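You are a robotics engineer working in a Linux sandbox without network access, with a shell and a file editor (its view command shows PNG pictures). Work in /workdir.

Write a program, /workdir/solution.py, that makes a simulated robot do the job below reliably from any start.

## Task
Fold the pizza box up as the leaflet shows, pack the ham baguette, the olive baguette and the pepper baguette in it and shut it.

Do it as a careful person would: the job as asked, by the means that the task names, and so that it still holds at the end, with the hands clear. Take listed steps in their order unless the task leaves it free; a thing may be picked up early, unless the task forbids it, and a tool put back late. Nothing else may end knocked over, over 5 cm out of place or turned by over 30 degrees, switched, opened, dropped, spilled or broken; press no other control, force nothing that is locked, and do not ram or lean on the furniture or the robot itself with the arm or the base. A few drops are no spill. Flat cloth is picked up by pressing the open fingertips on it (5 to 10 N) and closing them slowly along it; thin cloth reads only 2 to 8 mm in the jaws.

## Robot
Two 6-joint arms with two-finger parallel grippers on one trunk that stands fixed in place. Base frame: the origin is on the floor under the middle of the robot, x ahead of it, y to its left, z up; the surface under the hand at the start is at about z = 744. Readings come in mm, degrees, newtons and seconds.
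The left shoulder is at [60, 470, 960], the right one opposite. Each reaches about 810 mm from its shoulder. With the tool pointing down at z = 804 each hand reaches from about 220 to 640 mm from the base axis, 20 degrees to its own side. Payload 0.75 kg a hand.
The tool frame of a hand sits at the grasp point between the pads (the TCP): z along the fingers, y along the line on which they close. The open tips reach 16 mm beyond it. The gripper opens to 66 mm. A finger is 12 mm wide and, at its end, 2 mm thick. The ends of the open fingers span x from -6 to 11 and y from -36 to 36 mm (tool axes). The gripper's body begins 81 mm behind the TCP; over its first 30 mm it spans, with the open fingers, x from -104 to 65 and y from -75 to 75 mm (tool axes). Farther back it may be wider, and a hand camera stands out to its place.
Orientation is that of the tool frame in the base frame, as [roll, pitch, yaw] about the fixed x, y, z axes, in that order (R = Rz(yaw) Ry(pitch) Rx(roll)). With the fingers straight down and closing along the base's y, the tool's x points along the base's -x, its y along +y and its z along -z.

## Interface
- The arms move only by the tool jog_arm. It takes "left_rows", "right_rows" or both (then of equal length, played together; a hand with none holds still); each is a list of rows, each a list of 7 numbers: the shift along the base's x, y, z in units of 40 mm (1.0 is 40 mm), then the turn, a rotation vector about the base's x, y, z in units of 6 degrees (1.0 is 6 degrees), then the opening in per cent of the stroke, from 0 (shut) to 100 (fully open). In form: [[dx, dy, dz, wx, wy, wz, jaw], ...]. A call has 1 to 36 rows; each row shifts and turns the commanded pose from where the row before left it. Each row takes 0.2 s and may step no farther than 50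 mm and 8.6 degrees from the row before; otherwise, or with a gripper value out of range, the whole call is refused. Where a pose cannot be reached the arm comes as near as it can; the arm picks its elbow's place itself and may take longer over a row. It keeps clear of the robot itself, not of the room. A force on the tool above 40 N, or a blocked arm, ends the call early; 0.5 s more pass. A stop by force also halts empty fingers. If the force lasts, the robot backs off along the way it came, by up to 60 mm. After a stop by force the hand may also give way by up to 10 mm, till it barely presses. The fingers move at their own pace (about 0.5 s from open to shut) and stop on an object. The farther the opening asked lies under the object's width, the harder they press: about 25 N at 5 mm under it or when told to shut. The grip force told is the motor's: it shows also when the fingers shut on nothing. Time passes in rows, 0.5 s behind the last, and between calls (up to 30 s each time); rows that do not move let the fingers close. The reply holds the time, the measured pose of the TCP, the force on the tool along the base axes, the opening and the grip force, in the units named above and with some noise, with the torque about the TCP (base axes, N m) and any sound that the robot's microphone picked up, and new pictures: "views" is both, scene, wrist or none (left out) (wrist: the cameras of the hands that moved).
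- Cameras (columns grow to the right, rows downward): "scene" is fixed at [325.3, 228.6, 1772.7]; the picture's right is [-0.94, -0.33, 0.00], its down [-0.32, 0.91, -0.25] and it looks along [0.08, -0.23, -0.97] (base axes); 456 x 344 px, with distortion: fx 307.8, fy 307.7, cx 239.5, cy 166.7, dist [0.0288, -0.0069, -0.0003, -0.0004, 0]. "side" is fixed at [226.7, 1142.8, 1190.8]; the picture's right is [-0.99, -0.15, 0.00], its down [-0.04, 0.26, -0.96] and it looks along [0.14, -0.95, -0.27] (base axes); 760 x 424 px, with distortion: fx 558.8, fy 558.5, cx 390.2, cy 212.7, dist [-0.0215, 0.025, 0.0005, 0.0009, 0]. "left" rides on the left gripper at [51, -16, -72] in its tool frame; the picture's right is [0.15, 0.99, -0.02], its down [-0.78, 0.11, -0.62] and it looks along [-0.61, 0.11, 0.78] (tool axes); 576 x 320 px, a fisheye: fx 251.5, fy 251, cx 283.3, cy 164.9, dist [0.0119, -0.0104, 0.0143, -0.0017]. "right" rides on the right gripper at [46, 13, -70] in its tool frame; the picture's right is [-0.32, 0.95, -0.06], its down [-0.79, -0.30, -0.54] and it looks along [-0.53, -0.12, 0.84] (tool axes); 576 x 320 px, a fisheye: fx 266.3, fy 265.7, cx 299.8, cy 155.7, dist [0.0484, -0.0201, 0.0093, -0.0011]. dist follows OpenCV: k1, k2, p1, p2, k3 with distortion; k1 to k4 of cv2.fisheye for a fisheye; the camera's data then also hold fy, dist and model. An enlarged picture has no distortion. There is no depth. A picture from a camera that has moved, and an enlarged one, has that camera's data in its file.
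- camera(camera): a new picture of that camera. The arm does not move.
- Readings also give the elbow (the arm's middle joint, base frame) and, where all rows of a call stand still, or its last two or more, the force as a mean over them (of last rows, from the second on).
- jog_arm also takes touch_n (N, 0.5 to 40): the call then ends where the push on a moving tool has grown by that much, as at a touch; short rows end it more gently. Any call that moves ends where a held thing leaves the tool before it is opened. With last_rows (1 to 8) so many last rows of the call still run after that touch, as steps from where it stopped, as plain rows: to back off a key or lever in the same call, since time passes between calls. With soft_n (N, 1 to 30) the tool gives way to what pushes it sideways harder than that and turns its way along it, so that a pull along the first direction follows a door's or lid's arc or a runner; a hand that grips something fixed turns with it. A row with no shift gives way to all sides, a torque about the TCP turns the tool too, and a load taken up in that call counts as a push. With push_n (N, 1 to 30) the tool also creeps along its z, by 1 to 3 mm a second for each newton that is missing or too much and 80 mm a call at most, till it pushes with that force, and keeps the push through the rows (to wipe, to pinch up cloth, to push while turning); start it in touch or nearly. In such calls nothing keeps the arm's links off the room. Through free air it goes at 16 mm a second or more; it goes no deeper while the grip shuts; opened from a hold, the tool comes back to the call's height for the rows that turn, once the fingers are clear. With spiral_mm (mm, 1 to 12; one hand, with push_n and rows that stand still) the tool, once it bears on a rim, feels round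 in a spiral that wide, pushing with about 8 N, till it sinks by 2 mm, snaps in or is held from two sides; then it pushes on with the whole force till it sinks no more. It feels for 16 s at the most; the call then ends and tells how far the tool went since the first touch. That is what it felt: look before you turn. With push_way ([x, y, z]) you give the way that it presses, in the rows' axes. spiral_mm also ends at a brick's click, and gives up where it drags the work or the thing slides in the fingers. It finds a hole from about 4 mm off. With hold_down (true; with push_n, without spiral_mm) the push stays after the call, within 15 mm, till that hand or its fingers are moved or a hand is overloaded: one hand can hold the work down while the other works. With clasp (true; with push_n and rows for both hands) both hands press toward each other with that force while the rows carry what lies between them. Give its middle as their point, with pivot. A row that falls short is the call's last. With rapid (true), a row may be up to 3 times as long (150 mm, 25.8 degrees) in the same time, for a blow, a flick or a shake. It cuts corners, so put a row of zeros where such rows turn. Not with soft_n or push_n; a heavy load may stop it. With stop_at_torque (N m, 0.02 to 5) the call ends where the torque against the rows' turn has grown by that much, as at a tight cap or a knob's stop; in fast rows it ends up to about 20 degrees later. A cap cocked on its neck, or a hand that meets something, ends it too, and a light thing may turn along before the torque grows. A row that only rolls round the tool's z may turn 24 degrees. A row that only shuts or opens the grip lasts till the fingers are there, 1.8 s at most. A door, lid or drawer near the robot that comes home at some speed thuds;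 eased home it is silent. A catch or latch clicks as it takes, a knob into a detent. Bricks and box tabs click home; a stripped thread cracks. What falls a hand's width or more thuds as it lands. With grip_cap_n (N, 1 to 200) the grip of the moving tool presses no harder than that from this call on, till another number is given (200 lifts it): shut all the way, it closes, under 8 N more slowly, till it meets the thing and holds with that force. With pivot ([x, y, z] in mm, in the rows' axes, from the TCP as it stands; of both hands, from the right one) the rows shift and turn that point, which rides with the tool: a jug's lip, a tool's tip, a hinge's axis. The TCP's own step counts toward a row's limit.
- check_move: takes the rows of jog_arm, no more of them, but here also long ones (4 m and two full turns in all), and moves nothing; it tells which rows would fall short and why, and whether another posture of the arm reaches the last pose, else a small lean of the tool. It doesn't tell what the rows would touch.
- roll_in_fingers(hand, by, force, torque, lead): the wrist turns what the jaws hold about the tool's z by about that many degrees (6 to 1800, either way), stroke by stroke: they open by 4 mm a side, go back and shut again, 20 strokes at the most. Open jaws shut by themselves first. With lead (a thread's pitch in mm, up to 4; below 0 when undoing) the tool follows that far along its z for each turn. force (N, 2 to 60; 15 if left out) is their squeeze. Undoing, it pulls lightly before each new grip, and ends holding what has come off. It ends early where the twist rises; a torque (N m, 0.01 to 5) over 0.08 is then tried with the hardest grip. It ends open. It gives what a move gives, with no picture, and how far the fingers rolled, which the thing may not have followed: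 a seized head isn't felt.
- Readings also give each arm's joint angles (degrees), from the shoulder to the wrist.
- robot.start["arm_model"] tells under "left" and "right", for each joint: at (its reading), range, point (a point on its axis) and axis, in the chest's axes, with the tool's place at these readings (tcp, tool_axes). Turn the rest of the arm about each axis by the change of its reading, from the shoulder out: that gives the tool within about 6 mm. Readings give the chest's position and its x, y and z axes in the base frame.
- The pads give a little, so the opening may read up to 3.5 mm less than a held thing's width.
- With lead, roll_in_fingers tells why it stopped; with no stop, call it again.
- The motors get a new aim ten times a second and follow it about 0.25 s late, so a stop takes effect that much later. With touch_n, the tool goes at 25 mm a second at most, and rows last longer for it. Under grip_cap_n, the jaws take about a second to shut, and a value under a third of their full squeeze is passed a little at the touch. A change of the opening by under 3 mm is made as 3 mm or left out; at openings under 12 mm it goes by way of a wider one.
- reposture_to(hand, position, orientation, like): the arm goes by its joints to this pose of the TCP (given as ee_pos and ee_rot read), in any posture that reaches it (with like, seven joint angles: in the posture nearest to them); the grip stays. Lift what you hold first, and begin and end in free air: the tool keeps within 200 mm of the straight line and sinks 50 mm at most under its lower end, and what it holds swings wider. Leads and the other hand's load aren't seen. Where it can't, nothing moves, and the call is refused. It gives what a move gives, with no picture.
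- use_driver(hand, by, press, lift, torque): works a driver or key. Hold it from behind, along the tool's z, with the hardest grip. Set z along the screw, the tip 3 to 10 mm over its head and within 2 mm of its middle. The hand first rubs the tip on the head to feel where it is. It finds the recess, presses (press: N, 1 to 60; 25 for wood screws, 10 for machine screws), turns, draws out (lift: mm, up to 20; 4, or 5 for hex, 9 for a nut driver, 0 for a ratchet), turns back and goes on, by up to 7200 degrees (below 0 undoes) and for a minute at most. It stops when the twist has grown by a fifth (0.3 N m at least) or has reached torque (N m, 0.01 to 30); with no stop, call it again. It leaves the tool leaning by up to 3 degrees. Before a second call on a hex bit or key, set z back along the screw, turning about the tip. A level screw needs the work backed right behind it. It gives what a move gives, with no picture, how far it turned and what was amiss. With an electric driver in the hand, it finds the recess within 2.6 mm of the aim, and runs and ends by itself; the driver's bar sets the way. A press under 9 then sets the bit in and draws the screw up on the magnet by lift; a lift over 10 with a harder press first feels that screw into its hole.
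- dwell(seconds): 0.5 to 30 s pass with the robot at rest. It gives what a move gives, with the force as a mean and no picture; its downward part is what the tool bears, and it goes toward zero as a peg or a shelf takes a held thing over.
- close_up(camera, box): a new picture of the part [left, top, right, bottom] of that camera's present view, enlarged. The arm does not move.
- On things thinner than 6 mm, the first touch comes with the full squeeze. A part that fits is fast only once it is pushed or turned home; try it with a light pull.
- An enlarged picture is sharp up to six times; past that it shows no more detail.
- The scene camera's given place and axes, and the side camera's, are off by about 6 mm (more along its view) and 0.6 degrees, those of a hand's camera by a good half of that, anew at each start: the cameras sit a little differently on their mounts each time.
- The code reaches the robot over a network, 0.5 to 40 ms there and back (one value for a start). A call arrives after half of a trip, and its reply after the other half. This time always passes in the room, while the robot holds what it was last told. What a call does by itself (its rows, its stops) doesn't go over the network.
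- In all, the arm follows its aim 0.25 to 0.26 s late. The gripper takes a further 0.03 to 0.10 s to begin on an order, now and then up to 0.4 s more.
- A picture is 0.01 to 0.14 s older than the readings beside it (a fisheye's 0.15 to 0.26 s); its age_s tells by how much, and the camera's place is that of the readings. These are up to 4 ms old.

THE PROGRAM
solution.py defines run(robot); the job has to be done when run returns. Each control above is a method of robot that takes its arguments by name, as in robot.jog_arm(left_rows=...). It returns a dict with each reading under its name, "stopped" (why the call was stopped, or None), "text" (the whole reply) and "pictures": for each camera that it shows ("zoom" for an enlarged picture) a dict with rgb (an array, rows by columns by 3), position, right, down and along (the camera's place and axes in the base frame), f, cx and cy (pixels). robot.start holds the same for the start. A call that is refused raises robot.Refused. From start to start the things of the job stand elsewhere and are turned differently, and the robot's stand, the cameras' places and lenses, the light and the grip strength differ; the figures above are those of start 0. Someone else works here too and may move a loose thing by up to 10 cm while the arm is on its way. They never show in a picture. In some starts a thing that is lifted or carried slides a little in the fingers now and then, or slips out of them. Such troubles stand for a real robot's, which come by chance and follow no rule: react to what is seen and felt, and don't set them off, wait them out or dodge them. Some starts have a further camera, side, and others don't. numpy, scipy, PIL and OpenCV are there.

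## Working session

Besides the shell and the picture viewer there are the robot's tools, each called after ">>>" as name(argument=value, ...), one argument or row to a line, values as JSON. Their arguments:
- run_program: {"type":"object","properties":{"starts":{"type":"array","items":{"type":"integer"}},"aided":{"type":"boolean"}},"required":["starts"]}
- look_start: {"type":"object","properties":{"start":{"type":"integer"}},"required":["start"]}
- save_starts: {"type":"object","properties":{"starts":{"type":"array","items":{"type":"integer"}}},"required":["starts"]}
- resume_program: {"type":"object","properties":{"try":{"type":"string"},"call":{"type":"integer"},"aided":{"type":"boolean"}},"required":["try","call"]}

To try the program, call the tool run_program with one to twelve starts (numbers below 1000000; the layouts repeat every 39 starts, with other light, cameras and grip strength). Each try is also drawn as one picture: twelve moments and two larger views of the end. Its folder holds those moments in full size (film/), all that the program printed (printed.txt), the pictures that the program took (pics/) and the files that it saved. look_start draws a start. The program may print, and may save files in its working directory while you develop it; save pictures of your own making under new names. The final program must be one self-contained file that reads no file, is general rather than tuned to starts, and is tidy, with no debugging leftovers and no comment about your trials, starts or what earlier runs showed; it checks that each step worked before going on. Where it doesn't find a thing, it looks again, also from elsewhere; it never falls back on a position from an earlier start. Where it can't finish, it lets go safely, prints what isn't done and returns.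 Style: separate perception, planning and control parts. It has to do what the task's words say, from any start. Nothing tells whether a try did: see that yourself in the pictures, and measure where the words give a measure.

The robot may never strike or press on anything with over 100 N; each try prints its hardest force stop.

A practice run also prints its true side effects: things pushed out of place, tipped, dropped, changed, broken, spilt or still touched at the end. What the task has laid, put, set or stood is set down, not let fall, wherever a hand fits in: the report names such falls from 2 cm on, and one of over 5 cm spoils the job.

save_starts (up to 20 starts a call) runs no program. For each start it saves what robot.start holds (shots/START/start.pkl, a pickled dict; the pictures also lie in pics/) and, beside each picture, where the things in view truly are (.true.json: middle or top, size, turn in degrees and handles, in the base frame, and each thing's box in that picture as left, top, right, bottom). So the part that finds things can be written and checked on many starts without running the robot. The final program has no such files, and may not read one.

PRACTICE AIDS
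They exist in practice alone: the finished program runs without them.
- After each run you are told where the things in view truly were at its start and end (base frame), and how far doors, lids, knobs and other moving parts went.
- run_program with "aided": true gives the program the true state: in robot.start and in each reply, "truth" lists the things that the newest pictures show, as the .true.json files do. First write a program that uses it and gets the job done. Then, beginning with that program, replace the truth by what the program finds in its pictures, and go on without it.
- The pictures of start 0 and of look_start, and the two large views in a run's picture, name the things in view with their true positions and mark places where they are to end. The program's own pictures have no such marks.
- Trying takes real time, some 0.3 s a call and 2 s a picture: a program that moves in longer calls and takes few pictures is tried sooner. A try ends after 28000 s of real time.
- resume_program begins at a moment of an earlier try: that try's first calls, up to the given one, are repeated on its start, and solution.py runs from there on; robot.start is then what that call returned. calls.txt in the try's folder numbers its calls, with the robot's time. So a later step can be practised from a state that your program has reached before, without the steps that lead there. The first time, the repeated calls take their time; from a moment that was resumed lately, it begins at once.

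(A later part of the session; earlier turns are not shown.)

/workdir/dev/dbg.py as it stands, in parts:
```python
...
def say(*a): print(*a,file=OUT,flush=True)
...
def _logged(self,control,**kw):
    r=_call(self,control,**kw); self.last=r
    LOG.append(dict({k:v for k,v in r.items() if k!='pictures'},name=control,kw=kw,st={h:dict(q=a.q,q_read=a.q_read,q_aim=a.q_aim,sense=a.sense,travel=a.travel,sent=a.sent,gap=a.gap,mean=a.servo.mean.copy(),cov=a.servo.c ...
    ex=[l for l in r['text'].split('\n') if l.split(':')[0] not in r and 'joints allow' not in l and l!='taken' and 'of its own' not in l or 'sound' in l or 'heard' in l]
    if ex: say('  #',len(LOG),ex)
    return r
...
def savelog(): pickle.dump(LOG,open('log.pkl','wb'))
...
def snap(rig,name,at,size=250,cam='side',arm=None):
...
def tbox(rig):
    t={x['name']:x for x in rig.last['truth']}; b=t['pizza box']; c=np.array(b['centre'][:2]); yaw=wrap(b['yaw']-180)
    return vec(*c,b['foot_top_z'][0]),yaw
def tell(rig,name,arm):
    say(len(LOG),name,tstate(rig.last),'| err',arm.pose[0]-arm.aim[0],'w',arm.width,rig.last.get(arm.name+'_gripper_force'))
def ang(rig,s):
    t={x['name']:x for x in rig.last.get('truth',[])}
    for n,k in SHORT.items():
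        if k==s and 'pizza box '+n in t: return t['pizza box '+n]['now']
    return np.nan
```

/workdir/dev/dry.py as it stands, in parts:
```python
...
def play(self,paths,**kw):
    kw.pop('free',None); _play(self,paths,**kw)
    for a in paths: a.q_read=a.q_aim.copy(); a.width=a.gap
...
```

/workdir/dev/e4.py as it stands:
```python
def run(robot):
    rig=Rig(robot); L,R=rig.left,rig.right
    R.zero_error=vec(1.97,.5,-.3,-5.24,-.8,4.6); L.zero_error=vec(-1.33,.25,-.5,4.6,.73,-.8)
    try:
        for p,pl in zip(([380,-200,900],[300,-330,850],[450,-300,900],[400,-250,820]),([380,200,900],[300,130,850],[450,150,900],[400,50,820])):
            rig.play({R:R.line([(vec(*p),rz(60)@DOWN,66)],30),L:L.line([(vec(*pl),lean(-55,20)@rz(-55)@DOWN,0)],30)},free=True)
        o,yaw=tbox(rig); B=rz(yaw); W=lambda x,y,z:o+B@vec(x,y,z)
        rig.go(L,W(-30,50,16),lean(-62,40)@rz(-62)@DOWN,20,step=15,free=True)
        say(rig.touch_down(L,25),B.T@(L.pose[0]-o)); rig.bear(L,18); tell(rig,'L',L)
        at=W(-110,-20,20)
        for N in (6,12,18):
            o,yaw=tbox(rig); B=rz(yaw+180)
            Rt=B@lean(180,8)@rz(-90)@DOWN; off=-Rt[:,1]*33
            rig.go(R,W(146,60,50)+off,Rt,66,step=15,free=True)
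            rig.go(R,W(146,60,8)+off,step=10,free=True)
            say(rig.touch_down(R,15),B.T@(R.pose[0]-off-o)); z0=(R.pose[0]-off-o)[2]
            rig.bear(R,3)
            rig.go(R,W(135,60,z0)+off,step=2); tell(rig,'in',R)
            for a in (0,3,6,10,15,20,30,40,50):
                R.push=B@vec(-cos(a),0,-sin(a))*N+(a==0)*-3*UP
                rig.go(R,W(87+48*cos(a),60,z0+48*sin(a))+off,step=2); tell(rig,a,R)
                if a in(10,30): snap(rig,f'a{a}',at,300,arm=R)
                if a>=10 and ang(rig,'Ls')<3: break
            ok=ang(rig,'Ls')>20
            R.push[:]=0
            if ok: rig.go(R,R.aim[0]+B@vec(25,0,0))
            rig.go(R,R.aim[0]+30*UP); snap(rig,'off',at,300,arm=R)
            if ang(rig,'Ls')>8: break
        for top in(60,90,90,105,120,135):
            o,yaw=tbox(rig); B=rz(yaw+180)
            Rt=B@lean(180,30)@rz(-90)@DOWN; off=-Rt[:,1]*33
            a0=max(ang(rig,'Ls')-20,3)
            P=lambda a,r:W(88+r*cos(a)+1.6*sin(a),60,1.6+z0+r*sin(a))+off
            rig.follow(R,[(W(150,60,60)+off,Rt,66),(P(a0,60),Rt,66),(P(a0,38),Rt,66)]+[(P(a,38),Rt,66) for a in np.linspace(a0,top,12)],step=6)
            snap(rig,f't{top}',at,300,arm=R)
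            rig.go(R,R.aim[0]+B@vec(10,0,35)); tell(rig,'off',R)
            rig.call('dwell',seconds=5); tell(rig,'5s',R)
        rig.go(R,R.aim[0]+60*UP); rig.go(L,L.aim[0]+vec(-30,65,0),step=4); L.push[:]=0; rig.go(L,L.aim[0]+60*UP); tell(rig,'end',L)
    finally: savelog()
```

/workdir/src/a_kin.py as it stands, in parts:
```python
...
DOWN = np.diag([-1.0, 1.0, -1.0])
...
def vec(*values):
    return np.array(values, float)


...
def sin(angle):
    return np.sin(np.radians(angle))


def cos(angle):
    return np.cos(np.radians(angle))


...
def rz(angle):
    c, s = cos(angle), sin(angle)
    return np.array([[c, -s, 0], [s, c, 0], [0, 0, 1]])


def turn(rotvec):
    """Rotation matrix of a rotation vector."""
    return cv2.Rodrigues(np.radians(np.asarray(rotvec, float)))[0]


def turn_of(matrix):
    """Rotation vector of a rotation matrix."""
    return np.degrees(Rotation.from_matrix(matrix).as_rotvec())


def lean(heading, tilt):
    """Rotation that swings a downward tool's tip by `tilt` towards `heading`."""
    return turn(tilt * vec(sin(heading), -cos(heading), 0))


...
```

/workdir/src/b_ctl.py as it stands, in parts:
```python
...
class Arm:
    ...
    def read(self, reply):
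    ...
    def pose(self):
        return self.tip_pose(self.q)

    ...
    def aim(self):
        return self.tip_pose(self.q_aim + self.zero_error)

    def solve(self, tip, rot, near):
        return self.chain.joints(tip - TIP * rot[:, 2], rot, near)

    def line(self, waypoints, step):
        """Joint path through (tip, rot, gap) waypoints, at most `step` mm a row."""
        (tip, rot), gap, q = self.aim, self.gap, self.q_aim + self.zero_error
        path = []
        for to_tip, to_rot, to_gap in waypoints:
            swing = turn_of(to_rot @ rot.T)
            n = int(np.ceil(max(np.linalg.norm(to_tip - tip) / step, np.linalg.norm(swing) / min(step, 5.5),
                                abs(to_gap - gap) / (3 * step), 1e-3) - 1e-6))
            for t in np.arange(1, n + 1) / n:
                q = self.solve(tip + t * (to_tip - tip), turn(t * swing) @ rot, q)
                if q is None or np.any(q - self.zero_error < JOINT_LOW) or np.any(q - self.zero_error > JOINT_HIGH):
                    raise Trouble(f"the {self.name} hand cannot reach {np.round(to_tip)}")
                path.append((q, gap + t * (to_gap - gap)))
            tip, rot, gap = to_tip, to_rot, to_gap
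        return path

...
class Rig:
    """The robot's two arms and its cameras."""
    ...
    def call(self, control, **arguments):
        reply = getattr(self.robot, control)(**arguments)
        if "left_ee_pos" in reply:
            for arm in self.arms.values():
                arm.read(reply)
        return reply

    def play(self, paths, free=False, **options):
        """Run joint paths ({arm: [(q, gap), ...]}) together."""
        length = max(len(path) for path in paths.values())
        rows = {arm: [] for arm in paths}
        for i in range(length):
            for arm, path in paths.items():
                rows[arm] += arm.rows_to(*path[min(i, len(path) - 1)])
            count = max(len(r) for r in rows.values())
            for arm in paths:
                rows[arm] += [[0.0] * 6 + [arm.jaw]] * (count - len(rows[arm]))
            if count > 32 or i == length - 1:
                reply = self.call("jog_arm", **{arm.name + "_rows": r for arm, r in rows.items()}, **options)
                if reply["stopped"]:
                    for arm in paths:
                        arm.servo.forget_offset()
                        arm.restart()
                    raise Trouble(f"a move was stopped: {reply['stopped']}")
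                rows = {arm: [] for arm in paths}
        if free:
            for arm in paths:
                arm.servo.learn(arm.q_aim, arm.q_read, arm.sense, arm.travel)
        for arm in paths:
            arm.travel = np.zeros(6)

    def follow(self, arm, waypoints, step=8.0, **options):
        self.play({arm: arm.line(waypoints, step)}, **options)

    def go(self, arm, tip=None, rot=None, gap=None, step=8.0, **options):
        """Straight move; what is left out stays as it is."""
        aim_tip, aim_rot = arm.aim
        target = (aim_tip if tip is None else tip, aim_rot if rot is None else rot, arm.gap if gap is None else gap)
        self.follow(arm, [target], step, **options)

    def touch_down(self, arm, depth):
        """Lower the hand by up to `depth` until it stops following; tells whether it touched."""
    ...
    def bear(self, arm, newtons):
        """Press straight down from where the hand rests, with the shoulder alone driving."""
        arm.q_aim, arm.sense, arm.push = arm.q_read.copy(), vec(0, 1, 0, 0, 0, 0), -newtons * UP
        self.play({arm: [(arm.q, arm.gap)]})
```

```bash
cd /workdir && ./last 4 420
```

```text
runs/013_start12
True [-28.5 47.3 10.7]
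12 L box [404, -51, 733] -177 t0 | err [-1. 2.9 -0.7] w 19.8 0.0
True [146.1 57.8 -6.8]
24 in box [405, -50, 733] -176 t0 | err [-4.1 1.1 0.5] w 65.7 0.2
25 0 box [405, -50, 733] -176 t0 | err [-2.9 0.7 0.2] w 66 0.5
26 3 box [405, -50, 733] -176 t0 | err [-3. 0.7 -2.3] w 66 0.2
27 6 box [405, -50, 733] -176 t0 | err [-3.2 0.5 -4.6] w 66 0.0
28 10 box [405, -50, 733] -176 t0 | err [-3.4 -1. -5.2] w 66 0.5
29 a10 box [405, -50, 733] -176 t0 | err [-3.4 -1. -5.2] F [ -6.8 1. -13. ] w 66.0
31 off box [405, -50, 733] -176 t0 | err [ 1.2 -0.2 -0.4] F [-1.2 -1.6 -7.3] w 66.0
True [145.6 59. -6.9]
43 in box [405, -50, 733] -176 t0 | err [-5. 1.1 0.1] w 66 0.1
44 0 box [405, -50, 733] -176 t0 | err [-4.7 1.1 0.2] w 66 0.0
45 3 box [405, -50, 733] -176 t0 | err [-4.9 1.1 -2.2] w 66 0.2
46 6 box [405, -50, 733] -176 t0 | err [-5.1 0.9 -4.5] w 66 0.1
47 10 box [405, -50, 733] -176 t0 | err [-5.6 0.5 -7.5] w 66 0.4
48 a10 box [405, -50, 733] -176 t0 | err [-5.6 0.5 -7.5] F [ -9.6 4.7 -14.7] w 66.0
50 off box [405, -50, 733] -176 t0 | err [ 0.7 -0.5 -0.3] F [-1.1 -1.4 -7.1] w 66.0
True [145.9 59. -6.9]
62 in box [405, -49, 733] -176 t0 | err [-4.8 0.7 0.3] w 66 0.1
63 0 box [405, -49, 733] -176 t0 | err [-4.5 0.8 0.2] w 66 0.2
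64 3 box [405, -49, 733] -176 t0 | err [-4.6 0.8 -2.1] w 66 0.3
65 6 box [405, -49, 733] -176 t0 | err [-4.9 0.6 -4.7] w 66 0.4
66 10 box [405, -49, 733] -176 t0 | err [-5.3 0.6 -7.9] w 66 0.0
67 a10 box [405, -49, 733] -176 t0 | err [-5.3 0.6 -7.9] F [-12.3 4.4 -16.4] w 66.0
69 off box [405, -49, 733] -176 t0 | err [ 0.7 -0.6 -0.3] F [-2.4 -1.7 -7.2] w 66.0
72 t60 box [405, -49, 733] -176 t0 | err [-36.5 -5.1 6.1] F [-3.4 -5.7 2.6] w 66.0
73 off box [405, -49, 733] -176 t0 | err [-39.8 -12.5 -10.9] w 66 0.0
74 5s box [405, -49, 733] -176 t0 | err [-39.9 -12.7 -10.9] w 66 0.0
76 t90 box [405, -49, 733] -176 t0 | err [-86.4 -18. 19.5] F [12.1 10.9 -6.1] w 65.0
77 off box [405, -49, 733] -176 t0 | err [-94.6 -17.6 30.1] w 66 0.1
78 5s box [405, -49, 733] -176 t0 | err [-94.8 -17.6 30.2] w 66 0.0
81 t90 box [405, -49, 733] -176 t0 | err [-134.1 -19.1 63.7] F [ 6.9 11.5 -4.4] w 65.3
82 off box [405, -49, 733] -176 t0 | err [-140.4 -23.7 71.6] w 66 0.0
83 5s box [405, -49, 733] -176 t0 | err [-140.5 -23.7 72.1] w 66 0.0
86 t105 box [405, -49, 733] -176 t0 | err [-196.2 -30.3 78.7] F [-1.2 1.8 4.3] w 66.0
87 off box [405, -49, 733] -176 t0 | err [-197.1 -36. 78.9] w 66 0.1
88 5s box [405, -49, 733] -176 t0 | err [-197.2 -35.9 79.1] w 66 0.0
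91 t120 box [405, -49, 733] -176 t0 | err [-261.6 -44.9 81.6] F [-1.2 2.6 4.2] w 66.0
92 off box [405, -49, 733] -176 t0 | err [-262.8 -50.9 82.1] w 66 0.1
93 5s box [405, -49, 733] -176 t0 | err [-262.8 -50.6 83. ] w 66 0.2
96 t135 box [405, -49, 733] -176 t0 | err [-314.2 -59.4 80.2] F [-7.2 10.9 2.7] w 66.0
97 off box [405, -49, 733] -176 t0 | err [-311. -64.1 86.7] w 66 0.1
98 5s box [405, -49, 733] -176 t0 | err [-311. -64.1 86.9] w 66 0.0
101 end box [380, 7, 733] -176 t0 | err [2.7 3.1 5.1] w 20.1 0.1
```

View /tmp/m.png

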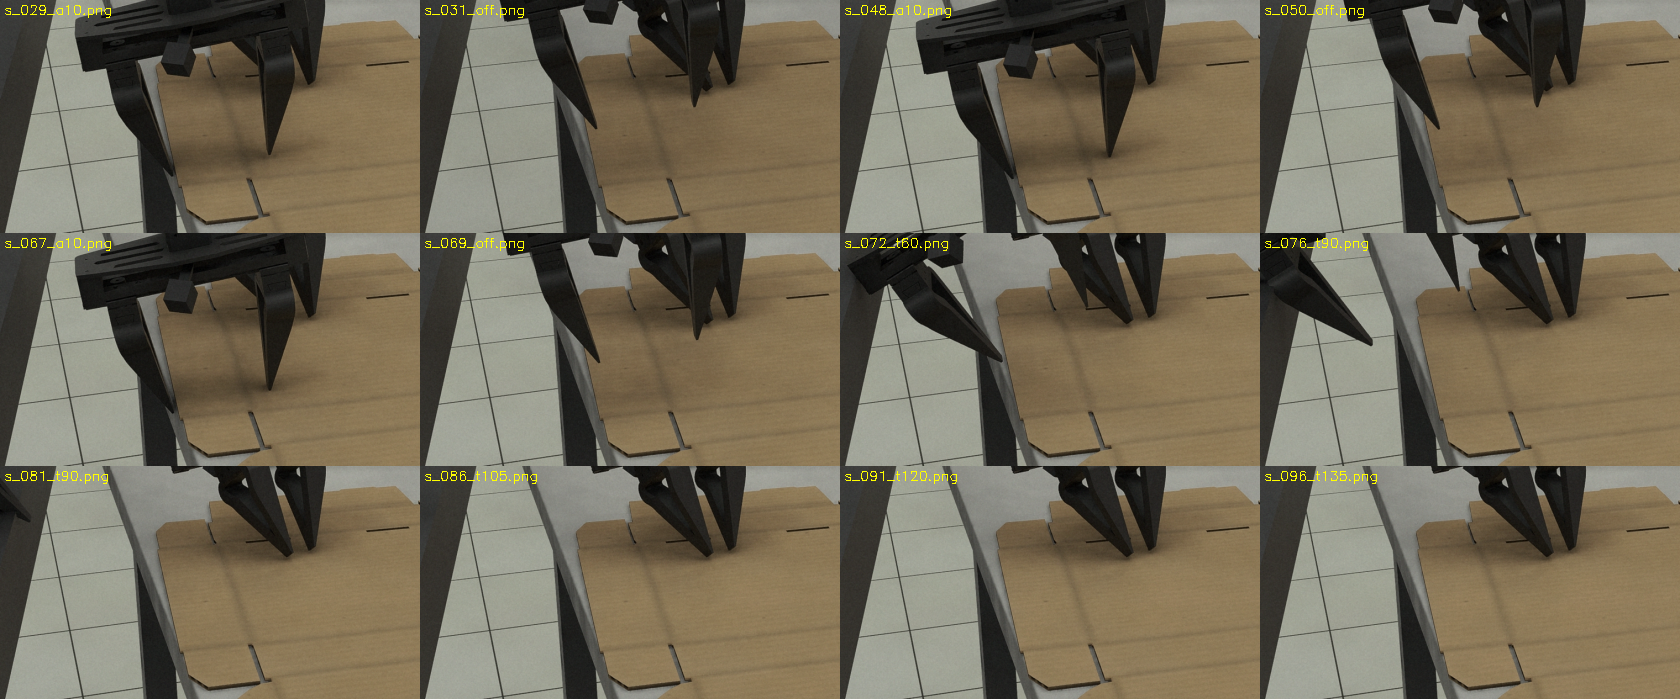

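```bash
cd /workdir && python3 - <<'EOF'
import pickle,numpy as np
np.set_printoptions(precision=1,suppress=True)
L=pickle.load(open('runs/013_start12/log.pkl','rb'))
for i in (22,69,70):
    print(i,L[i]['name'],[l for l in L[i]['text'].split('\n') if not l.startswith(('left_','right_','chest','truth'))])
    print(L[i]['left_ee_pos'],L[i]['left_ee_rot'],L[i]['right_ee_pos'],L[i]['right_ee_rot'])
print(L[70].keys())
EOF
```

```text
22 jog_arm ['time: 26.9', "right joints allow a turn about the tool's z of: [200.0, -140.0]"]
[378.7, 14.1, 754.6] [-177.8, 37.6, 124.8] [292.6, -121.4, 746.0] [-174.8, 0.9, -88.8]
69 jog_arm ['time: 69.2', "right hand out of reach, approached as far as the arm can: row 14 (row 14: the arm would meet the robot's body; short by 5.0 mm and 0.0 degrees)", "right joints allow a turn about the tool's z of: [160.0, 0.0]"]
[379.4, 14.6, 754.6] [-177.7, 37.6, 124.9] [287.2, -132.3, 793.6] [-152.7, -1.1, -88.7]
70 jog_arm ['time: 70.2', "right joints allow a turn about the tool's z of: [160.0, -50.0]"]
[379.4, 14.6, 754.6] [-177.7, 37.6, 124.9] [288.4, -134.4, 792.9] [-153.1, -1.7, -88.2]
dict_keys(['stopped', 'text', 'time', 'left_ee_pos', 'left_ee_rot', 'left_contact_force', 'left_wrist_torque', 'left_grip_width', 'left_gripper_force', 'left_joint angles', 'left_elbow', 'right_ee_pos', 'right_ee_rot', 'right_contact_force', 'right_wrist_torque', 'right_grip_width', 'right_gripper_force', 'right_joint angles', 'right_elbow', "right joints allow a turn about the tool's z of", 'chest position', 'chest axes', 'truth', 'name', 'kw', 'st'])
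```

```bash
cd /workdir && python3 - <<'EOF'
s=open('dev/dbg.py').read()
s=s.replace("if l.split(':')[0] not in r and 'joints allow'","if not l.startswith(('left_','right_','chest','time','truth')) and 'joints allow'")
open('dev/dbg.py','w').write(s)
s=open('src/b_ctl.py').read()
s=s.replace('''if reply["stopped"]:''','''if reply["stopped"] or "out of reach" in reply["text"]:''').replace("{reply['stopped']}","{reply['stopped'] or 'out of reach'}")
open('src/b_ctl.py','w').write(s)
s=open('dev/e4.py').read()
s=s.replace("rz(yaw+180)","rz(yaw)").replace(",60,",",-70,").replace("at=W(-110","at=W(110").replace("W(-30,50,16)","W(20,40,20)")
s=s.replace("Rt=B@lean(180,8)@rz(-90)@DOWN; off=-Rt","Rt=B@lean(180,8)@lean(90,25)@rz(90)@DOWN; off=Rt").replace("Rt=B@lean(180,30)@rz(-90)@DOWN; off=-Rt","Rt=B@lean(180,25)@lean(90,35)@rz(90)@DOWN; off=Rt")
s=s.replace("            if ang(rig,'Ls')>8: break\n","            if ang(rig,'Ls')>8: break\n        else: return\n")
open('dev/e4.py','w').write(s)
EOF
./mk dev/e4.py; ./dry
```

```text
dry ok 54 calls
```

>>> run_program(
  starts=[12],
  aided=true,
)

```text
start 12: the program ran to its end; ended at 63 s after 63 calls; force stops 0; side effects: order box is still touched; picture: runs/014_start12/film.png
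truly, at the start (base frame, mm): pizza box middle [404.0, -52.0, 733.0], turned -177.0 degrees; ham baguette middle [377.0, 336.0, 745.0], turned 61.0 degrees; pizza box inside top [404.0, -53.0, 734.0], turned -177.0 degrees; olive baguette middle [536.0, 302.0, 745.0], turned -81.0 degrees; pepper baguette middle [449.0, 300.0, 745.0], turned -126.0 degrees; pizza box right side middle [289.0, -58.0, 733.0], turned to 0.0 degrees (shut 90.0, open 0.0); pizza box right front ear middle [281.0, 64.0, 733.0], turned to -0.0 degrees (shut 90.0, open 0.0); pizza box right back ear middle [296.0, -178.0, 733.0], turned to 0.0 degrees (shut 90.0, open 0.0); baking tray middle [466.0, 314.0, 737.0], turned 85.0 degrees; pizza box front wall middle [397.0, 69.0, 733.0], turned to -0.0 degrees (shut 90.0, open 0.0); pizza box back wall middle [411.0, -172.0, 733.0], turned to -0.0 degrees (shut 90.0, open 0.0); pizza box wall top middle [395.0, 96.0, 733.0], turned to -0.0 degrees (shut 90.0, open 0.0); pizza box inner wall middle [394.0, 123.0, 733.0], turned to 0.0 degrees (shut 90.0, open 0.0); pizza box left side middle [519.0, -45.0, 733.0], turned to 0.0 degrees (shut 90.0, open 0.0); pizza box right lid wing middle [313.0, -297.0, 733.0], turned to 0.0 degrees (shut 90.0, open 0.0); pizza box left front ear middle [512.0, 78.0, 733.0], turned to -0.0 degrees (shut 90.0, open 0.0)
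truly, at the end (base frame, mm): pizza box middle [392.0, -52.0, 733.0], turned 176.0 degrees; ham baguette middle [377.0, 336.0, 745.0], turned 61.0 degrees; pizza box inside top [392.0, -54.0, 734.0], turned 176.0 degrees; olive baguette middle [536.0, 302.0, 745.0], turned -81.0 degrees; pepper baguette middle [449.0, 300.0, 745.0], turned -126.0 degrees; pizza box left back ear middle [499.0, -180.0, 733.0], turned to 0.0 degrees (shut 90.0, open 0.0); pizza box front wall middle [399.0, 68.0, 733.0], turned to 0.0 degrees (shut 90.0, open 0.0); pizza box left side middle [507.0, -60.0, 733.0], turned to 0.4 degrees (shut 90.0, open 0.0); pizza box wall top middle [401.0, 96.0, 733.0], turned to -0.0 degrees (shut 90.0, open 0.0); pizza box left front ear middle [515.0, 62.0, 733.0], turned to 0.0 degrees (shut 90.0, open 0.0); pizza box inner wall middle [403.0, 122.0, 733.0], turned to -0.0 degrees (shut 90.0, open 0.0); pizza box back wall middle [384.0, -173.0, 733.0], turned to 0.0 degrees (shut 90.0, open 0.0); pizza box right side middle [276.0, -45.0, 733.0], turned to 0.0 degrees (shut 90.0, open 0.0); pizza box right front ear middle [284.0, 77.0, 733.0], turned to 0.0 degrees (shut 90.0, open 0.0); pizza box left lid wing middle [482.0, -298.0, 733.0], turned to 0.0 degrees (shut 90.0, open 0.0); leaflet middle [703.0, -77.0, 864.0], turned -78.0 degrees
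truly, parts that move: pizza box right side turns from 90 (shut) to 0 (open) degrees: 0 at the start, 0 to 0 on the way, 0 at the end; pizza box right front ear turns from 90 (shut) to 0 (open) degrees: -0 at the start, -0 to -0 on the way, 0 at the end; pizza box right back ear turns from 90 (shut) to 0 (open) degrees: 0 at the start, 0 to 0 on the way, 0 at the end; pizza box front wall turns from 90 (shut) to 0 (open) degrees: -0 at the start, -0 to -0 on the way, 0 at the end; pizza box back wall turns from 90 (shut) to 0 (open) degrees: -0 at the start, -0 to -0 on the way, 0 at the end; pizza box wall top turns from 90 (shut) to 0 (open) degrees: -0 at the start, -0 to -0 on the way, -0 at the end; pizza box inner wall turns from 90 (shut) to 0 (open) degrees: 0 at the start, 0 to 0 on the way, -0 at the end; pizza box left side turns from 90 (shut) to 0 (open) degrees: 0 at the start, 0 to 7.6 on the way, 0.4 at the end
```

```bash
cd /workdir && ./last 4 420
```

```text
runs/014_start12
True [22.8 38.7 10.8]
12 L box [405, -53, 733] -177 t0 | err [ 0.4 -0.1 -1. ] w 20.1 0.1
True [148.5 -69.9 2.7]
20 in box [404, -53, 733] -177 t0 Ls=1 | err [ 4.9 -1.8 0.2] w 66 0.4
21 0 box [404, -53, 733] -177 t0 | err [ 4.2 -2.3 -0.3] w 66 0.3
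22 3 box [403, -53, 733] -177 t0 Ls=2 | err [ 3.7 -2.9 -1.3] w 66 0.1
23 6 box [403, -53, 733] -177 t0 Ls=4 | err [ 3.1 -3.4 -2.5] w 66 0.6
24 10 box [403, -53, 733] -178 t0 Ls=5 | err [ 2.5 -4.3 -4.2] w 66 0.3
25 a10 box [403, -53, 733] -178 t0 Ls=5 | err [ 2.5 -4.3 -4.2] F [17.8 5.4 -8.6] w 66.0
26 15 box [402, -53, 733] -178 t0 Ls=8 | err [ 2.9 -5. -6.2] w 66 0.2
27 20 box [402, -53, 733] -178 t0 | err [-5. 1.2 -5.6] w 66 0.0
29 off box [402, -53, 733] -178 t0 | err [-0.5 1.7 0.4] F [-2.9 -0.2 -6.1] w 66.0
True [149.2 -70.1 2.6]
37 in box [402, -53, 733] -178 t0 | err [ 4.5 -1.4 -0.1] w 66 0.2
38 0 box [401, -53, 733] -178 t0 | err [ 3.8 -1.6 -0.5] w 66 0.2
39 3 box [400, -53, 733] -179 t0 Ls=1 | err [ 1.4 -3.1 -2. ] w 66 0.0
40 6 box [400, -53, 733] -179 t0 Ls=2 | err [ 1.4 -3.6 -3.7] w 66 0.1
41 10 box [399, -53, 733] -180 t0 Ls=4 | err [ 0.8 -4.5 -5.6] w 66 0.2
42 a10 box [399, -53, 733] -180 t0 Ls=4 | err [ 0.8 -4.5 -5.6] F [22.5 5. -8.9] w 66.0
43 15 box [398, -53, 733] 180 t0 Ls=5 | err [ 0.2 -5. -7.9] w 66 0.0
44 20 box [397, -53, 733] 179 t0 Ls=7 | err [ -0.2 -5.8 -10. ] w 66 0.0
45 30 box [396, -53, 733] 179 t0 | err [-11.5 2.8 -11.9] w 66 0.1
46 a30 box [396, -53, 733] 179 t0 | err [-11.5 2.8 -11.9] F [16. 8.2 -7. ] w 66.0
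48 off box [396, -53, 733] 179 t0 | err [-0.7 2.4 0.8] F [ 0.5 0.1 -6.4] w 66.0
True [147.7 -69.4 2.7]
56 in box [396, -53, 733] 179 t0 Ls=1 | err [ 5.2 -0.9 0.3] w 66 0.6
57 0 box [395, -53, 733] 178 t0 | err [ 3.7 -2.2 -0.2] w 66 0.1
58 3 box [393, -53, 733] 177 t0 | err [ 0.3 -4.1 -2.8] w 66 0.1
59 6 box [392, -52, 733] 176 t0 | err [-1.9 -5.3 -4.8] w 66 0.1
60 10 box [392, -52, 733] 176 t0 | err [-1.5 -5.4 -8.2] w 66 0.5
61 a10 box [392, -52, 733] 176 t0 | err [-1.5 -5.4 -8.2] F [23.8 2.3 -6.5] w 66.0
63 off box [392, -52, 733] 176 t0 | err [ 0.5 1.5 -0.4] F [-1.7 -1.7 -7.3] w 66.0
```

View /tmp/m.png

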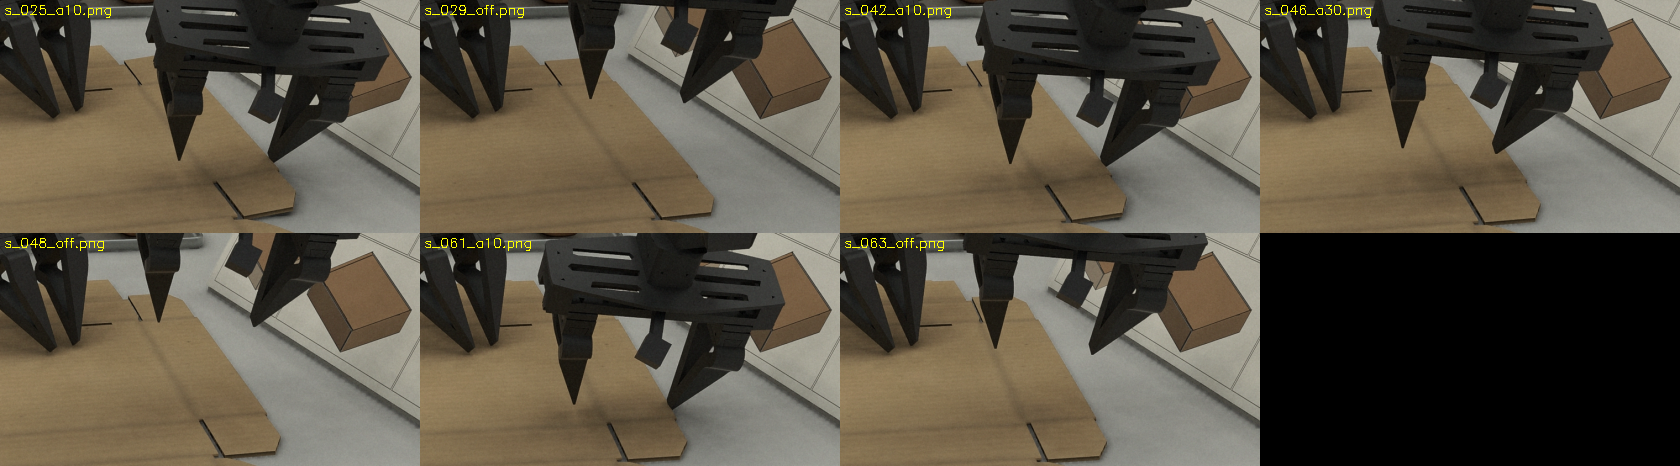

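```bash
cd /workdir && cat > dev/e5.py <<'EOF'
import re,time
def probe(rig,arm,poses):
    p,Rr=arm.sent; rows=[]
    for p2,R2 in poses:
        rows.append([*((p2-p)/40).tolist(),*(turn_of(R2@Rr.T)/6).tolist(),arm.jaw]); p,Rr=p2,R2
    return rig.robot.check_move(**{arm.name+'_rows':rows})['text']
def run(robot):
    rig=Rig(robot); L,R=rig.left,rig.right
    PR=[]
    try:
        for p,pl in zip(([380,-200,900],[300,-330,850],[450,-300,900],[400,-300,950]),([380,200,900],[300,130,850],[450,150,900],[380,100,900])):
            rig.play({R:R.line([(vec(*p),rz(60)@DOWN,66)],30),L:L.line([(vec(*pl),DOWN,66)],30)},free=True)
        say(R.servo.mean,L.read_pose[0]); t=time.time()
        for y,yaw in((-150,0),(-150,90),(-150,180),(0,90),(-300,90)):
            for x in range(140,340,15):
                Rt=rz(yaw)@DOWN; PR.append(('plat',x,y,yaw,probe(rig,R,[(vec(350,y,980),Rt),(vec(x,y,980),Rt),(vec(x,y,680),Rt)])))
        for yaw in(0,90):
            for x in(180,230,280,330,380,430):
                for z in(816,916,1016):
                    Rt=rz(yaw)@DOWN; PR.append(('hand',x,z,yaw,probe(rig,R,[(vec(380,-250,950),Rt),(vec(x,-250,z),Rt),(vec(x,100,z),Rt)])))
        say(time.time()-t); pickle.dump(PR,open('probe.pkl','wb'))
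        R.zero_error=vec(1.97,.5,-.3,-5.24,-.8,4.6); L.zero_error=vec(-1.33,.25,-.5,4.6,.73,-.8)
        o,yaw=tbox(rig); B=rz(yaw); W=lambda x,y,z:o+B@vec(x,y,z)
        rig.go(L,W(-20,40,20),lean(-62,45)@rz(-62)@DOWN,40,step=15,free=True)
        say(rig.touch_down(L,25),B.T@(L.pose[0]-o)); rig.bear(L,6)
        rig.go(L,L.aim[0]+vec(-16,0,0),step=3); rig.bear(L,20); tell(rig,'L',L)
        at=W(-110,-20,20)
        for top in(10,20,30,45,60,90,90,105,120,135,150):
            o,yaw=tbox(rig); B=rz(yaw+180)
            Rt=B@lean(180,10)@rz(-90)@DOWN; off=-Rt[:,1]*33
            a0=ang(rig,'Rs'); a0=0 if np.isnan(a0) else a0
            P=lambda a,d=0:W(91.5-2+d+48*cos(a)+1.6*sin(a),70,48*sin(a)-12)+off
            rig.follow(R,[(W(152,70,70)+off,Rt,66),(P(a0,10),Rt,66)],step=10,free=True)
            for a in np.linspace(a0,top,3):
                rig.follow(R,[(P(b,-3),Rt,66) for b in np.linspace(max(a0,a-(top-a0)/2),a,4)],step=3); tell(rig,a,R); say('   F',R.force)
            snap(rig,f't{top}',at,300)
            rig.go(R,R.aim[0]+B@vec(15,0,0)); rig.go(R,W(152,70,70)+off); tell(rig,'off',R)
            rig.call('dwell',seconds=5); say(ang(rig,'Rs'))
    finally: savelog()
EOF
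./mk dev/e5.py; ./dry
```

```text
dry ok 97 calls
```

>>> run_program(
  starts=[12],
  aided=true,
)

```text
start 12: the program crashed; ended at 14 s after 111 calls; force stops 0; side effects: none; picture: runs/015_start12/film.png
truly, at the start (base frame, mm): pizza box middle [404.0, -52.0, 733.0], turned -177.0 degrees; ham baguette middle [377.0, 336.0, 745.0], turned 61.0 degrees; pizza box inside top [404.0, -53.0, 734.0], turned -177.0 degrees; olive baguette middle [536.0, 302.0, 745.0], turned -81.0 degrees; pepper baguette middle [449.0, 300.0, 745.0], turned -126.0 degrees; pizza box right side middle [289.0, -58.0, 733.0], turned to 0.0 degrees (shut 90.0, open 0.0); pizza box right front ear middle [281.0, 64.0, 733.0], turned to -0.0 degrees (shut 90.0, open 0.0); pizza box right back ear middle [296.0, -178.0, 733.0], turned to 0.0 degrees (shut 90.0, open 0.0); baking tray middle [466.0, 314.0, 737.0], turned 85.0 degrees; pizza box front wall middle [397.0, 69.0, 733.0], turned to -0.0 degrees (shut 90.0, open 0.0); pizza box back wall middle [411.0, -172.0, 733.0], turned to -0.0 degrees (shut 90.0, open 0.0); pizza box wall top middle [395.0, 96.0, 733.0], turned to -0.0 degrees (shut 90.0, open 0.0); pizza box inner wall middle [394.0, 123.0, 733.0], turned to 0.0 degrees (shut 90.0, open 0.0); pizza box left side middle [519.0, -45.0, 733.0], turned to 0.0 degrees (shut 90.0, open 0.0); pizza box right lid wing middle [313.0, -297.0, 733.0], turned to 0.0 degrees (shut 90.0, open 0.0); pizza box left front ear middle [512.0, 78.0, 733.0], turned to -0.0 degrees (shut 90.0, open 0.0)
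truly, at the end (base frame, mm): pizza box middle [404.0, -52.0, 733.0], turned -177.0 degrees; ham baguette middle [377.0, 336.0, 745.0], turned 61.0 degrees; pizza box inside top [404.0, -53.0, 734.0], turned -177.0 degrees; olive baguette middle [536.0, 302.0, 745.0], turned -81.0 degrees; pepper baguette middle [449.0, 300.0, 745.0], turned -126.0 degrees; pizza box front wall middle [397.0, 69.0, 733.0], turned to -0.0 degrees (shut 90.0, open 0.0); pizza box wall top middle [395.0, 96.0, 733.0], turned to -0.0 degrees (shut 90.0, open 0.0); pizza box right front ear middle [281.0, 64.0, 733.0], turned to -0.0 degrees (shut 90.0, open 0.0); pizza box right side middle [289.0, -58.0, 733.0], turned to 0.0 degrees (shut 90.0, open 0.0); pizza box inner wall middle [394.0, 123.0, 733.0], turned to 0.0 degrees (shut 90.0, open 0.0); pizza box left front ear middle [512.0, 78.0, 733.0], turned to -0.0 degrees (shut 90.0, open 0.0); pizza box left side middle [519.0, -45.0, 733.0], turned to 0.0 degrees (shut 90.0, open 0.0); pizza box back wall middle [411.0, -172.0, 733.0], turned to -0.0 degrees (shut 90.0, open 0.0); pizza box right back ear middle [296.0, -178.0, 733.0], turned to 0.0 degrees (shut 90.0, open 0.0); pizza box lid middle [418.0, -287.0, 733.0], turned to 0.0 degrees (shut 90.0, open 0.0); pizza box left back ear middle [526.0, -165.0, 733.0], turned to 0.0 degrees (shut 90.0, open 0.0)
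truly, parts that move: pizza box right side turns from 90 (shut) to 0 (open) degrees: 0 at the start, 0 to 0 on the way, 0 at the end; pizza box right front ear turns from 90 (shut) to 0 (open) degrees: -0 at the start, -0 to -0 on the way, -0 at the end; pizza box right back ear turns from 90 (shut) to 0 (open) degrees: 0 at the start, 0 to 0 on the way, 0 at the end; pizza box front wall turns from 90 (shut) to 0 (open) degrees: -0 at the start, -0 to -0 on the way, -0 at the end; pizza box back wall turns from 90 (shut) to 0 (open) degrees: -0 at the start, -0 to -0 on the way, -0 at the end; pizza box wall top turns from 90 (shut) to 0 (open) degrees: -0 at the start, -0 to -0 on the way, -0 at the end; pizza box inner wall turns from 90 (shut) to 0 (open) degrees: 0 at the start, 0 to 0 on the way, 0 at the end; pizza box left side turns from 90 (shut) to 0 (open) degrees: 0 at the start, 0 to 0 on the way, 0 at the end
Traceback (most recent call last):
  File "solution.py", line 395, in run
    rig.go(L,W(-20,40,20),lean(-62,45)@rz(-62)@DOWN,40,step=15,free=True)
    ~~~~~~^^^^^^^^^^^^^^^^^^^^^^^^^^^^^^^^^^^^^^^^^^^^^^^^^^^^^^^^^^^^^^^
  File "solution.py", line 314, in go
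    self.follow(arm, [target], step, **options)
    ~~~~~~~~~~~^^^^^^^^^^^^^^^^^^^^^^^^^^^^^^^^
  File "solution.py", line 308, in follow
    self.play({arm: arm.line(waypoints, step)}, **options)
    ~~~~~~~~~^^^^^^^^^^^^^^^^^^^^^^^^^^^^^^^^^^^^^^^^^^^^^
  File "solution.py", line 299, in play
    raise Trouble(f"a move was stopped: {reply['stopped'] or 'out of reach'}")
<run_path>.Trouble: a move was stopped: out of reach
```

```bash
cd /workdir && ./last 4 420; python3 - <<'EOF'
import pickle,glob
P=pickle.load(open(sorted(glob.glob('runs/*/probe.pkl'))[-1],'rb'))
for p in P[3:4]+P[12:13]+P[75:77]: print(p)
EOF
```

```text
runs/015_start12
[ 0.2 -0.5 -3.5 0.5 0.3 -0.1 0. 0. ] [381.7 99.3 917.3]
10.947464227676392
 # 5 ["left hand out of reach, approached as far as the arm can: row 13 (row 13: the arm can't take that pose from this posture; short by 14 mm and 5 degrees)"]
    self.play({arm: arm.line(waypoints, step)}, **options)
    ~~~~~~~~~^^^^^^^^^^^^^^^^^^^^^^^^^^^^^^^^^^^^^^^^^^^^^
  File "solution.py", line 299, in play
    raise Trouble(f"a move was stopped: {reply['stopped'] or 'out of reach'}")
<run_path>.Trouble: a move was stopped: out of reach
('plat', 185, -150, 0, "right hand would fall short: row 3 (row 3: the arm would meet the robot's body; short by 176.0 mm and 0.0 degrees; no clear posture reaches the last pose from here)")
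('plat', 320, -150, 0, 'every row is in reach')
('hand', 230, 1016, 0, 'right hand would fall short: row 3 (row 3: the arm is stretched; short by 48.0 mm and 0.0 degrees; no clear posture reaches the last pose from here; it does with the tool turned by [30.0, 0.0, 0.0] degrees about the base axes)')
('hand', 280, 816, 0, 'right hand would fall short: row 3 (row 3: the arm would meet the other arm; short by 18.0 mm and 0.0 degrees; no clear posture reaches the last pose from here; it does with the tool turned by [30.0, 0.0, 0.0] degrees about the base axes)')ls: cannot access 'runs/015_start12/s_**.png': No such file or directory
Traceback (most recent call last):
  File "/workdir/mont.py", line 14, in <module>
    mont(sys.argv[4:],sys.argv[1],int(sys.argv[2]),int(sys.argv[3]))
    ~~~~^^^^^^^^^^^^^^^^^^^^^^^^^^^^^^^^^^^^^^^^^^^^^^^^^^^^^^^^^^^^
  File "/workdir/mont.py", line 9, in mont
    h=max(i.shape[0] for i in ims)
ValueError: max() iterable argument is empty
```

View /tmp/m.png

```text
The path /tmp/m.png does not exist. Please provide a valid path.
```

```bash
cd /workdir && python3 - <<'EOF'
import pickle,glob,re,collections
P=pickle.load(open(sorted(glob.glob('runs/*/probe.pkl'))[-1],'rb'))
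T=collections.defaultdict(list)
for k,x,y,yaw,t in P:
    m=re.search(r'\(row (\d): (.*?); short by ([\d.]+)',t)
    if not m: s='-'
    else:
        w=m[2].split()[-1][:2]; s=f"{w}{m[1]}:{(680+float(m[3]) if k=='plat' else 100-float(m[3])) if m[1]=='3' else float(m[3]):.0f}"
    T[k,y,yaw].append(f'{x}={s}')
for k,v in T.items(): print(k,*v)
L=pickle.load(open('runs/015_start12/log.pkl','rb')); print(L[-1]['left_joint angles'],L[-1]['st']['left']['q_aim'],L[-2]['st']['left']['q_aim'])
EOF
```

```text
('plat', -150, 0) 140=bo3:856 155=bo3:856 170=bo3:856 185=bo3:856 200=bo3:799 215=bo3:769 230=bo3:769 245=- 260=- 275=- 290=- 305=- 320=- 335=-
('plat', -150, 90) 140=bo3:857 155=bo3:858 170=bo3:858 185=bo3:858 200=bo3:857 215=bo3:849 230=bo3:816 245=bo3:769 260=- 275=- 290=- 305=- 320=- 335=-
('plat', -150, 180) 140=bo3:856 155=bo3:856 170=bo3:856 185=bo3:840 200=bo3:801 215=bo3:755 230=bo3:746 245=bo3:746 260=bo3:745 275=bo3:745 290=bo3:727 305=- 320=- 335=-
('plat', 0, 90) 140=ar1:57 155=ar1:57 170=ar1:57 185=ar1:57 200=ar1:57 215=ar1:57 230=ar1:57 245=ar1:57 260=ar1:57 275=ar1:57 290=ar1:57 305=ar1:57 320=ar1:57 335=ar1:57
('plat', -300, 90) 140=bo3:857 155=bo3:858 170=bo3:858 185=bo3:858 200=bo3:857 215=bo3:849 230=bo3:816 245=bo3:769 260=- 275=- 290=- 305=- 320=- 335=-
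('hand', 816, 0) 180=bo2:15 230=- 280=ar3:82 330=ar3:10 380=ar3:-6 430=sh3:5
('hand', 916, 0) 180=- 230=st3:90 280=st3:73 330=st3:49 380=ar3:5 430=st3:-16
('hand', 1016, 0) 180=st3:65 230=st3:52 280=st3:33 330=st3:10 380=st3:-23 430=st3:-63
('hand', 816, 90) 180=bo2:47 230=bo3:-241 280=sh3:92 330=ar3:10 380=ar3:-6 430=sh3:7
('hand', 916, 90) 180=- 230=st3:93 280=st3:74 330=st3:51 380=ar3:1 430=st3:-13
('hand', 1016, 90) 180=st3:67 230=st3:55 280=ar3:7 330=ar3:-27 380=ar3:-47 430=st3:-60
[53.9, 37.4, 0.0, 100.8, 13.0, 2.3, -6.7] [-52.95495665  42.03988    100.6951983   32.57136304  -9.76923893
 -30.55535508] [-49.12810267  29.28802214  75.48545639   0.          75.22652148
 -49.12810267]
```

```bash
cd /workdir && python3 - <<'EOF'
s=open('dev/e5.py').read()
a=s.index("        say(R.servo.mean"); b=s.index("        R.zero_error")
s=s[:a]+s[b:]
s=s.replace("W(-20,40,20),lean(-62,45)","W(-10,50,20),lean(-62,22)")
open('dev/e5.py','w').write(s)
s=open('src/b_ctl.py').read()
s=s.replace('''                q = self.solve(tip + t * (to_tip - tip), turn(t * swing) @ rot, q)
                if q is None or np.any''','''                before, q = q, self.solve(tip + t * (to_tip - tip), turn(t * swing) @ rot, q)
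                if q is None or np.abs(q - before).max() > 20 or np.any''')
open('src/b_ctl.py','w').write(s)
EOF
./mk dev/e5.py; ./dry
```

```text
dry ok 97 calls
```

>>> run_program(
  starts=[12],
  aided=true,
)

```text
start 12: the program crashed; ended at 98 s after 50 calls; force stops 1, the hardest at 40 N; side effects: order box is still touched; picture: runs/016_start12/film.png
truly, at the start (base frame, mm): pizza box middle [404.0, -52.0, 733.0], turned -177.0 degrees; ham baguette middle [377.0, 336.0, 745.0], turned 61.0 degrees; pizza box inside top [404.0, -53.0, 734.0], turned -177.0 degrees; olive baguette middle [536.0, 302.0, 745.0], turned -81.0 degrees; pepper baguette middle [449.0, 300.0, 745.0], turned -126.0 degrees; pizza box right side middle [289.0, -58.0, 733.0], turned to 0.0 degrees (shut 90.0, open 0.0); pizza box right front ear middle [281.0, 64.0, 733.0], turned to -0.0 degrees (shut 90.0, open 0.0); pizza box right back ear middle [296.0, -178.0, 733.0], turned to 0.0 degrees (shut 90.0, open 0.0); baking tray middle [466.0, 314.0, 737.0], turned 85.0 degrees; pizza box front wall middle [397.0, 69.0, 733.0], turned to -0.0 degrees (shut 90.0, open 0.0); pizza box back wall middle [411.0, -172.0, 733.0], turned to -0.0 degrees (shut 90.0, open 0.0); pizza box wall top middle [395.0, 96.0, 733.0], turned to -0.0 degrees (shut 90.0, open 0.0); pizza box inner wall middle [394.0, 123.0, 733.0], turned to 0.0 degrees (shut 90.0, open 0.0); pizza box left side middle [519.0, -45.0, 733.0], turned to 0.0 degrees (shut 90.0, open 0.0); pizza box right lid wing middle [313.0, -297.0, 733.0], turned to 0.0 degrees (shut 90.0, open 0.0); pizza box left front ear middle [512.0, 78.0, 733.0], turned to -0.0 degrees (shut 90.0, open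 0.0)
truly, at the end (base frame, mm): pizza box middle [403.0, -47.0, 733.0], turned -172.0 degrees; ham baguette middle [377.0, 336.0, 745.0], turned 61.0 degrees; pizza box inside top [403.0, -49.0, 734.0], turned -172.0 degrees; olive baguette middle [536.0, 302.0, 745.0], turned -81.0 degrees; pepper baguette middle [449.0, 300.0, 745.0], turned -126.0 degrees; pizza box right back ear middle [304.0, -182.0, 733.0], turned to 0.0 degrees (shut 90.0, open 0.0); pizza box right side middle [288.0, -62.0, 733.0], turned to 0.0 degrees (shut 90.0, open 0.0); pizza box front wall middle [387.0, 72.0, 733.0], turned to 0.0 degrees (shut 90.0, open 0.0); pizza box wall top middle [384.0, 100.0, 733.0], turned to -0.0 degrees (shut 90.0, open 0.0); pizza box right front ear middle [272.0, 59.0, 733.0], turned to 0.0 degrees (shut 90.0, open 0.0); pizza box inner wall middle [380.0, 126.0, 733.0], turned to -0.0 degrees (shut 90.0, open 0.0); pizza box back wall middle [419.0, -167.0, 733.0], turned to 0.0 degrees (shut 90.0, open 0.0); pizza box left side middle [518.0, -32.0, 733.0], turned to 0.0 degrees (shut 90.0, open 0.0); pizza box left front ear middle [502.0, 89.0, 733.0], turned to 0.0 degrees (shut 90.0, open 0.0); pizza box right lid wing middle [329.0, -299.0, 733.0], turned to 0.0 degrees (shut 90.0, open 0.0); pizza box lid middle [434.0, -282.0, 733.0], turned to -0.0 degrees (shut 90.0, open 0.0)
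truly, parts that move: pizza box right side turns from 90 (shut) to 0 (open) degrees: 0 at the start, 0 to 7.1 on the way, 0 at the end; pizza box right front ear turns from 90 (shut) to 0 (open) degrees: -0 at the start, -0 to -0 on the way, 0 at the end; pizza box right back ear turns from 90 (shut) to 0 (open) degrees: 0 at the start, 0 to 0 on the way, 0 at the end; pizza box front wall turns from 90 (shut) to 0 (open) degrees: -0 at the start, -0 to -0 on the way, 0 at the end; pizza box back wall turns from 90 (shut) to 0 (open) degrees: -0 at the start, -0 to 0.1 on the way, 0 at the end; pizza box wall top turns from 90 (shut) to 0 (open) degrees: -0 at the start, -0 to -0 on the way, -0 at the end; pizza box inner wall turns from 90 (shut) to 0 (open) degrees: 0 at the start, 0 to 0 on the way, -0 at the end; pizza box left side turns from 90 (shut) to 0 (open) degrees: 0 at the start, 0 to 0 on the way, 0 at the end
Traceback (most recent call last):
  File "solution.py", line 397, in run
    rig.follow(R,[(P(b,-3),Rt,66) for b in np.linspace(max(a0,a-(top-a0)/2),a,4)],step=3); tell(rig,a,R); say('   F',R.force)
    ~~~~~~~~~~^^^^^^^^^^^^^^^^^^^^^^^^^^^^^^^^^^^^^^^^^^^^^^^^^^^^^^^^^^^^^^^^^^^^^^^^^^^
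  File "solution.py", line 308, in follow
    self.play({arm: arm.line(waypoints, step)}, **options)
    ~~~~~~~~~^^^^^^^^^^^^^^^^^^^^^^^^^^^^^^^^^^^^^^^^^^^^^
  File "solution.py", line 299, in play
    raise Trouble(f"a move was stopped: {reply['stopped'] or 'out of reach'}")
<run_path>.Trouble: a move was stopped: stopped in row 6 (right hand): the force on the tool passed its limit at 40 N (the readings are from after the stop); the commanded pose is now the measured one
```

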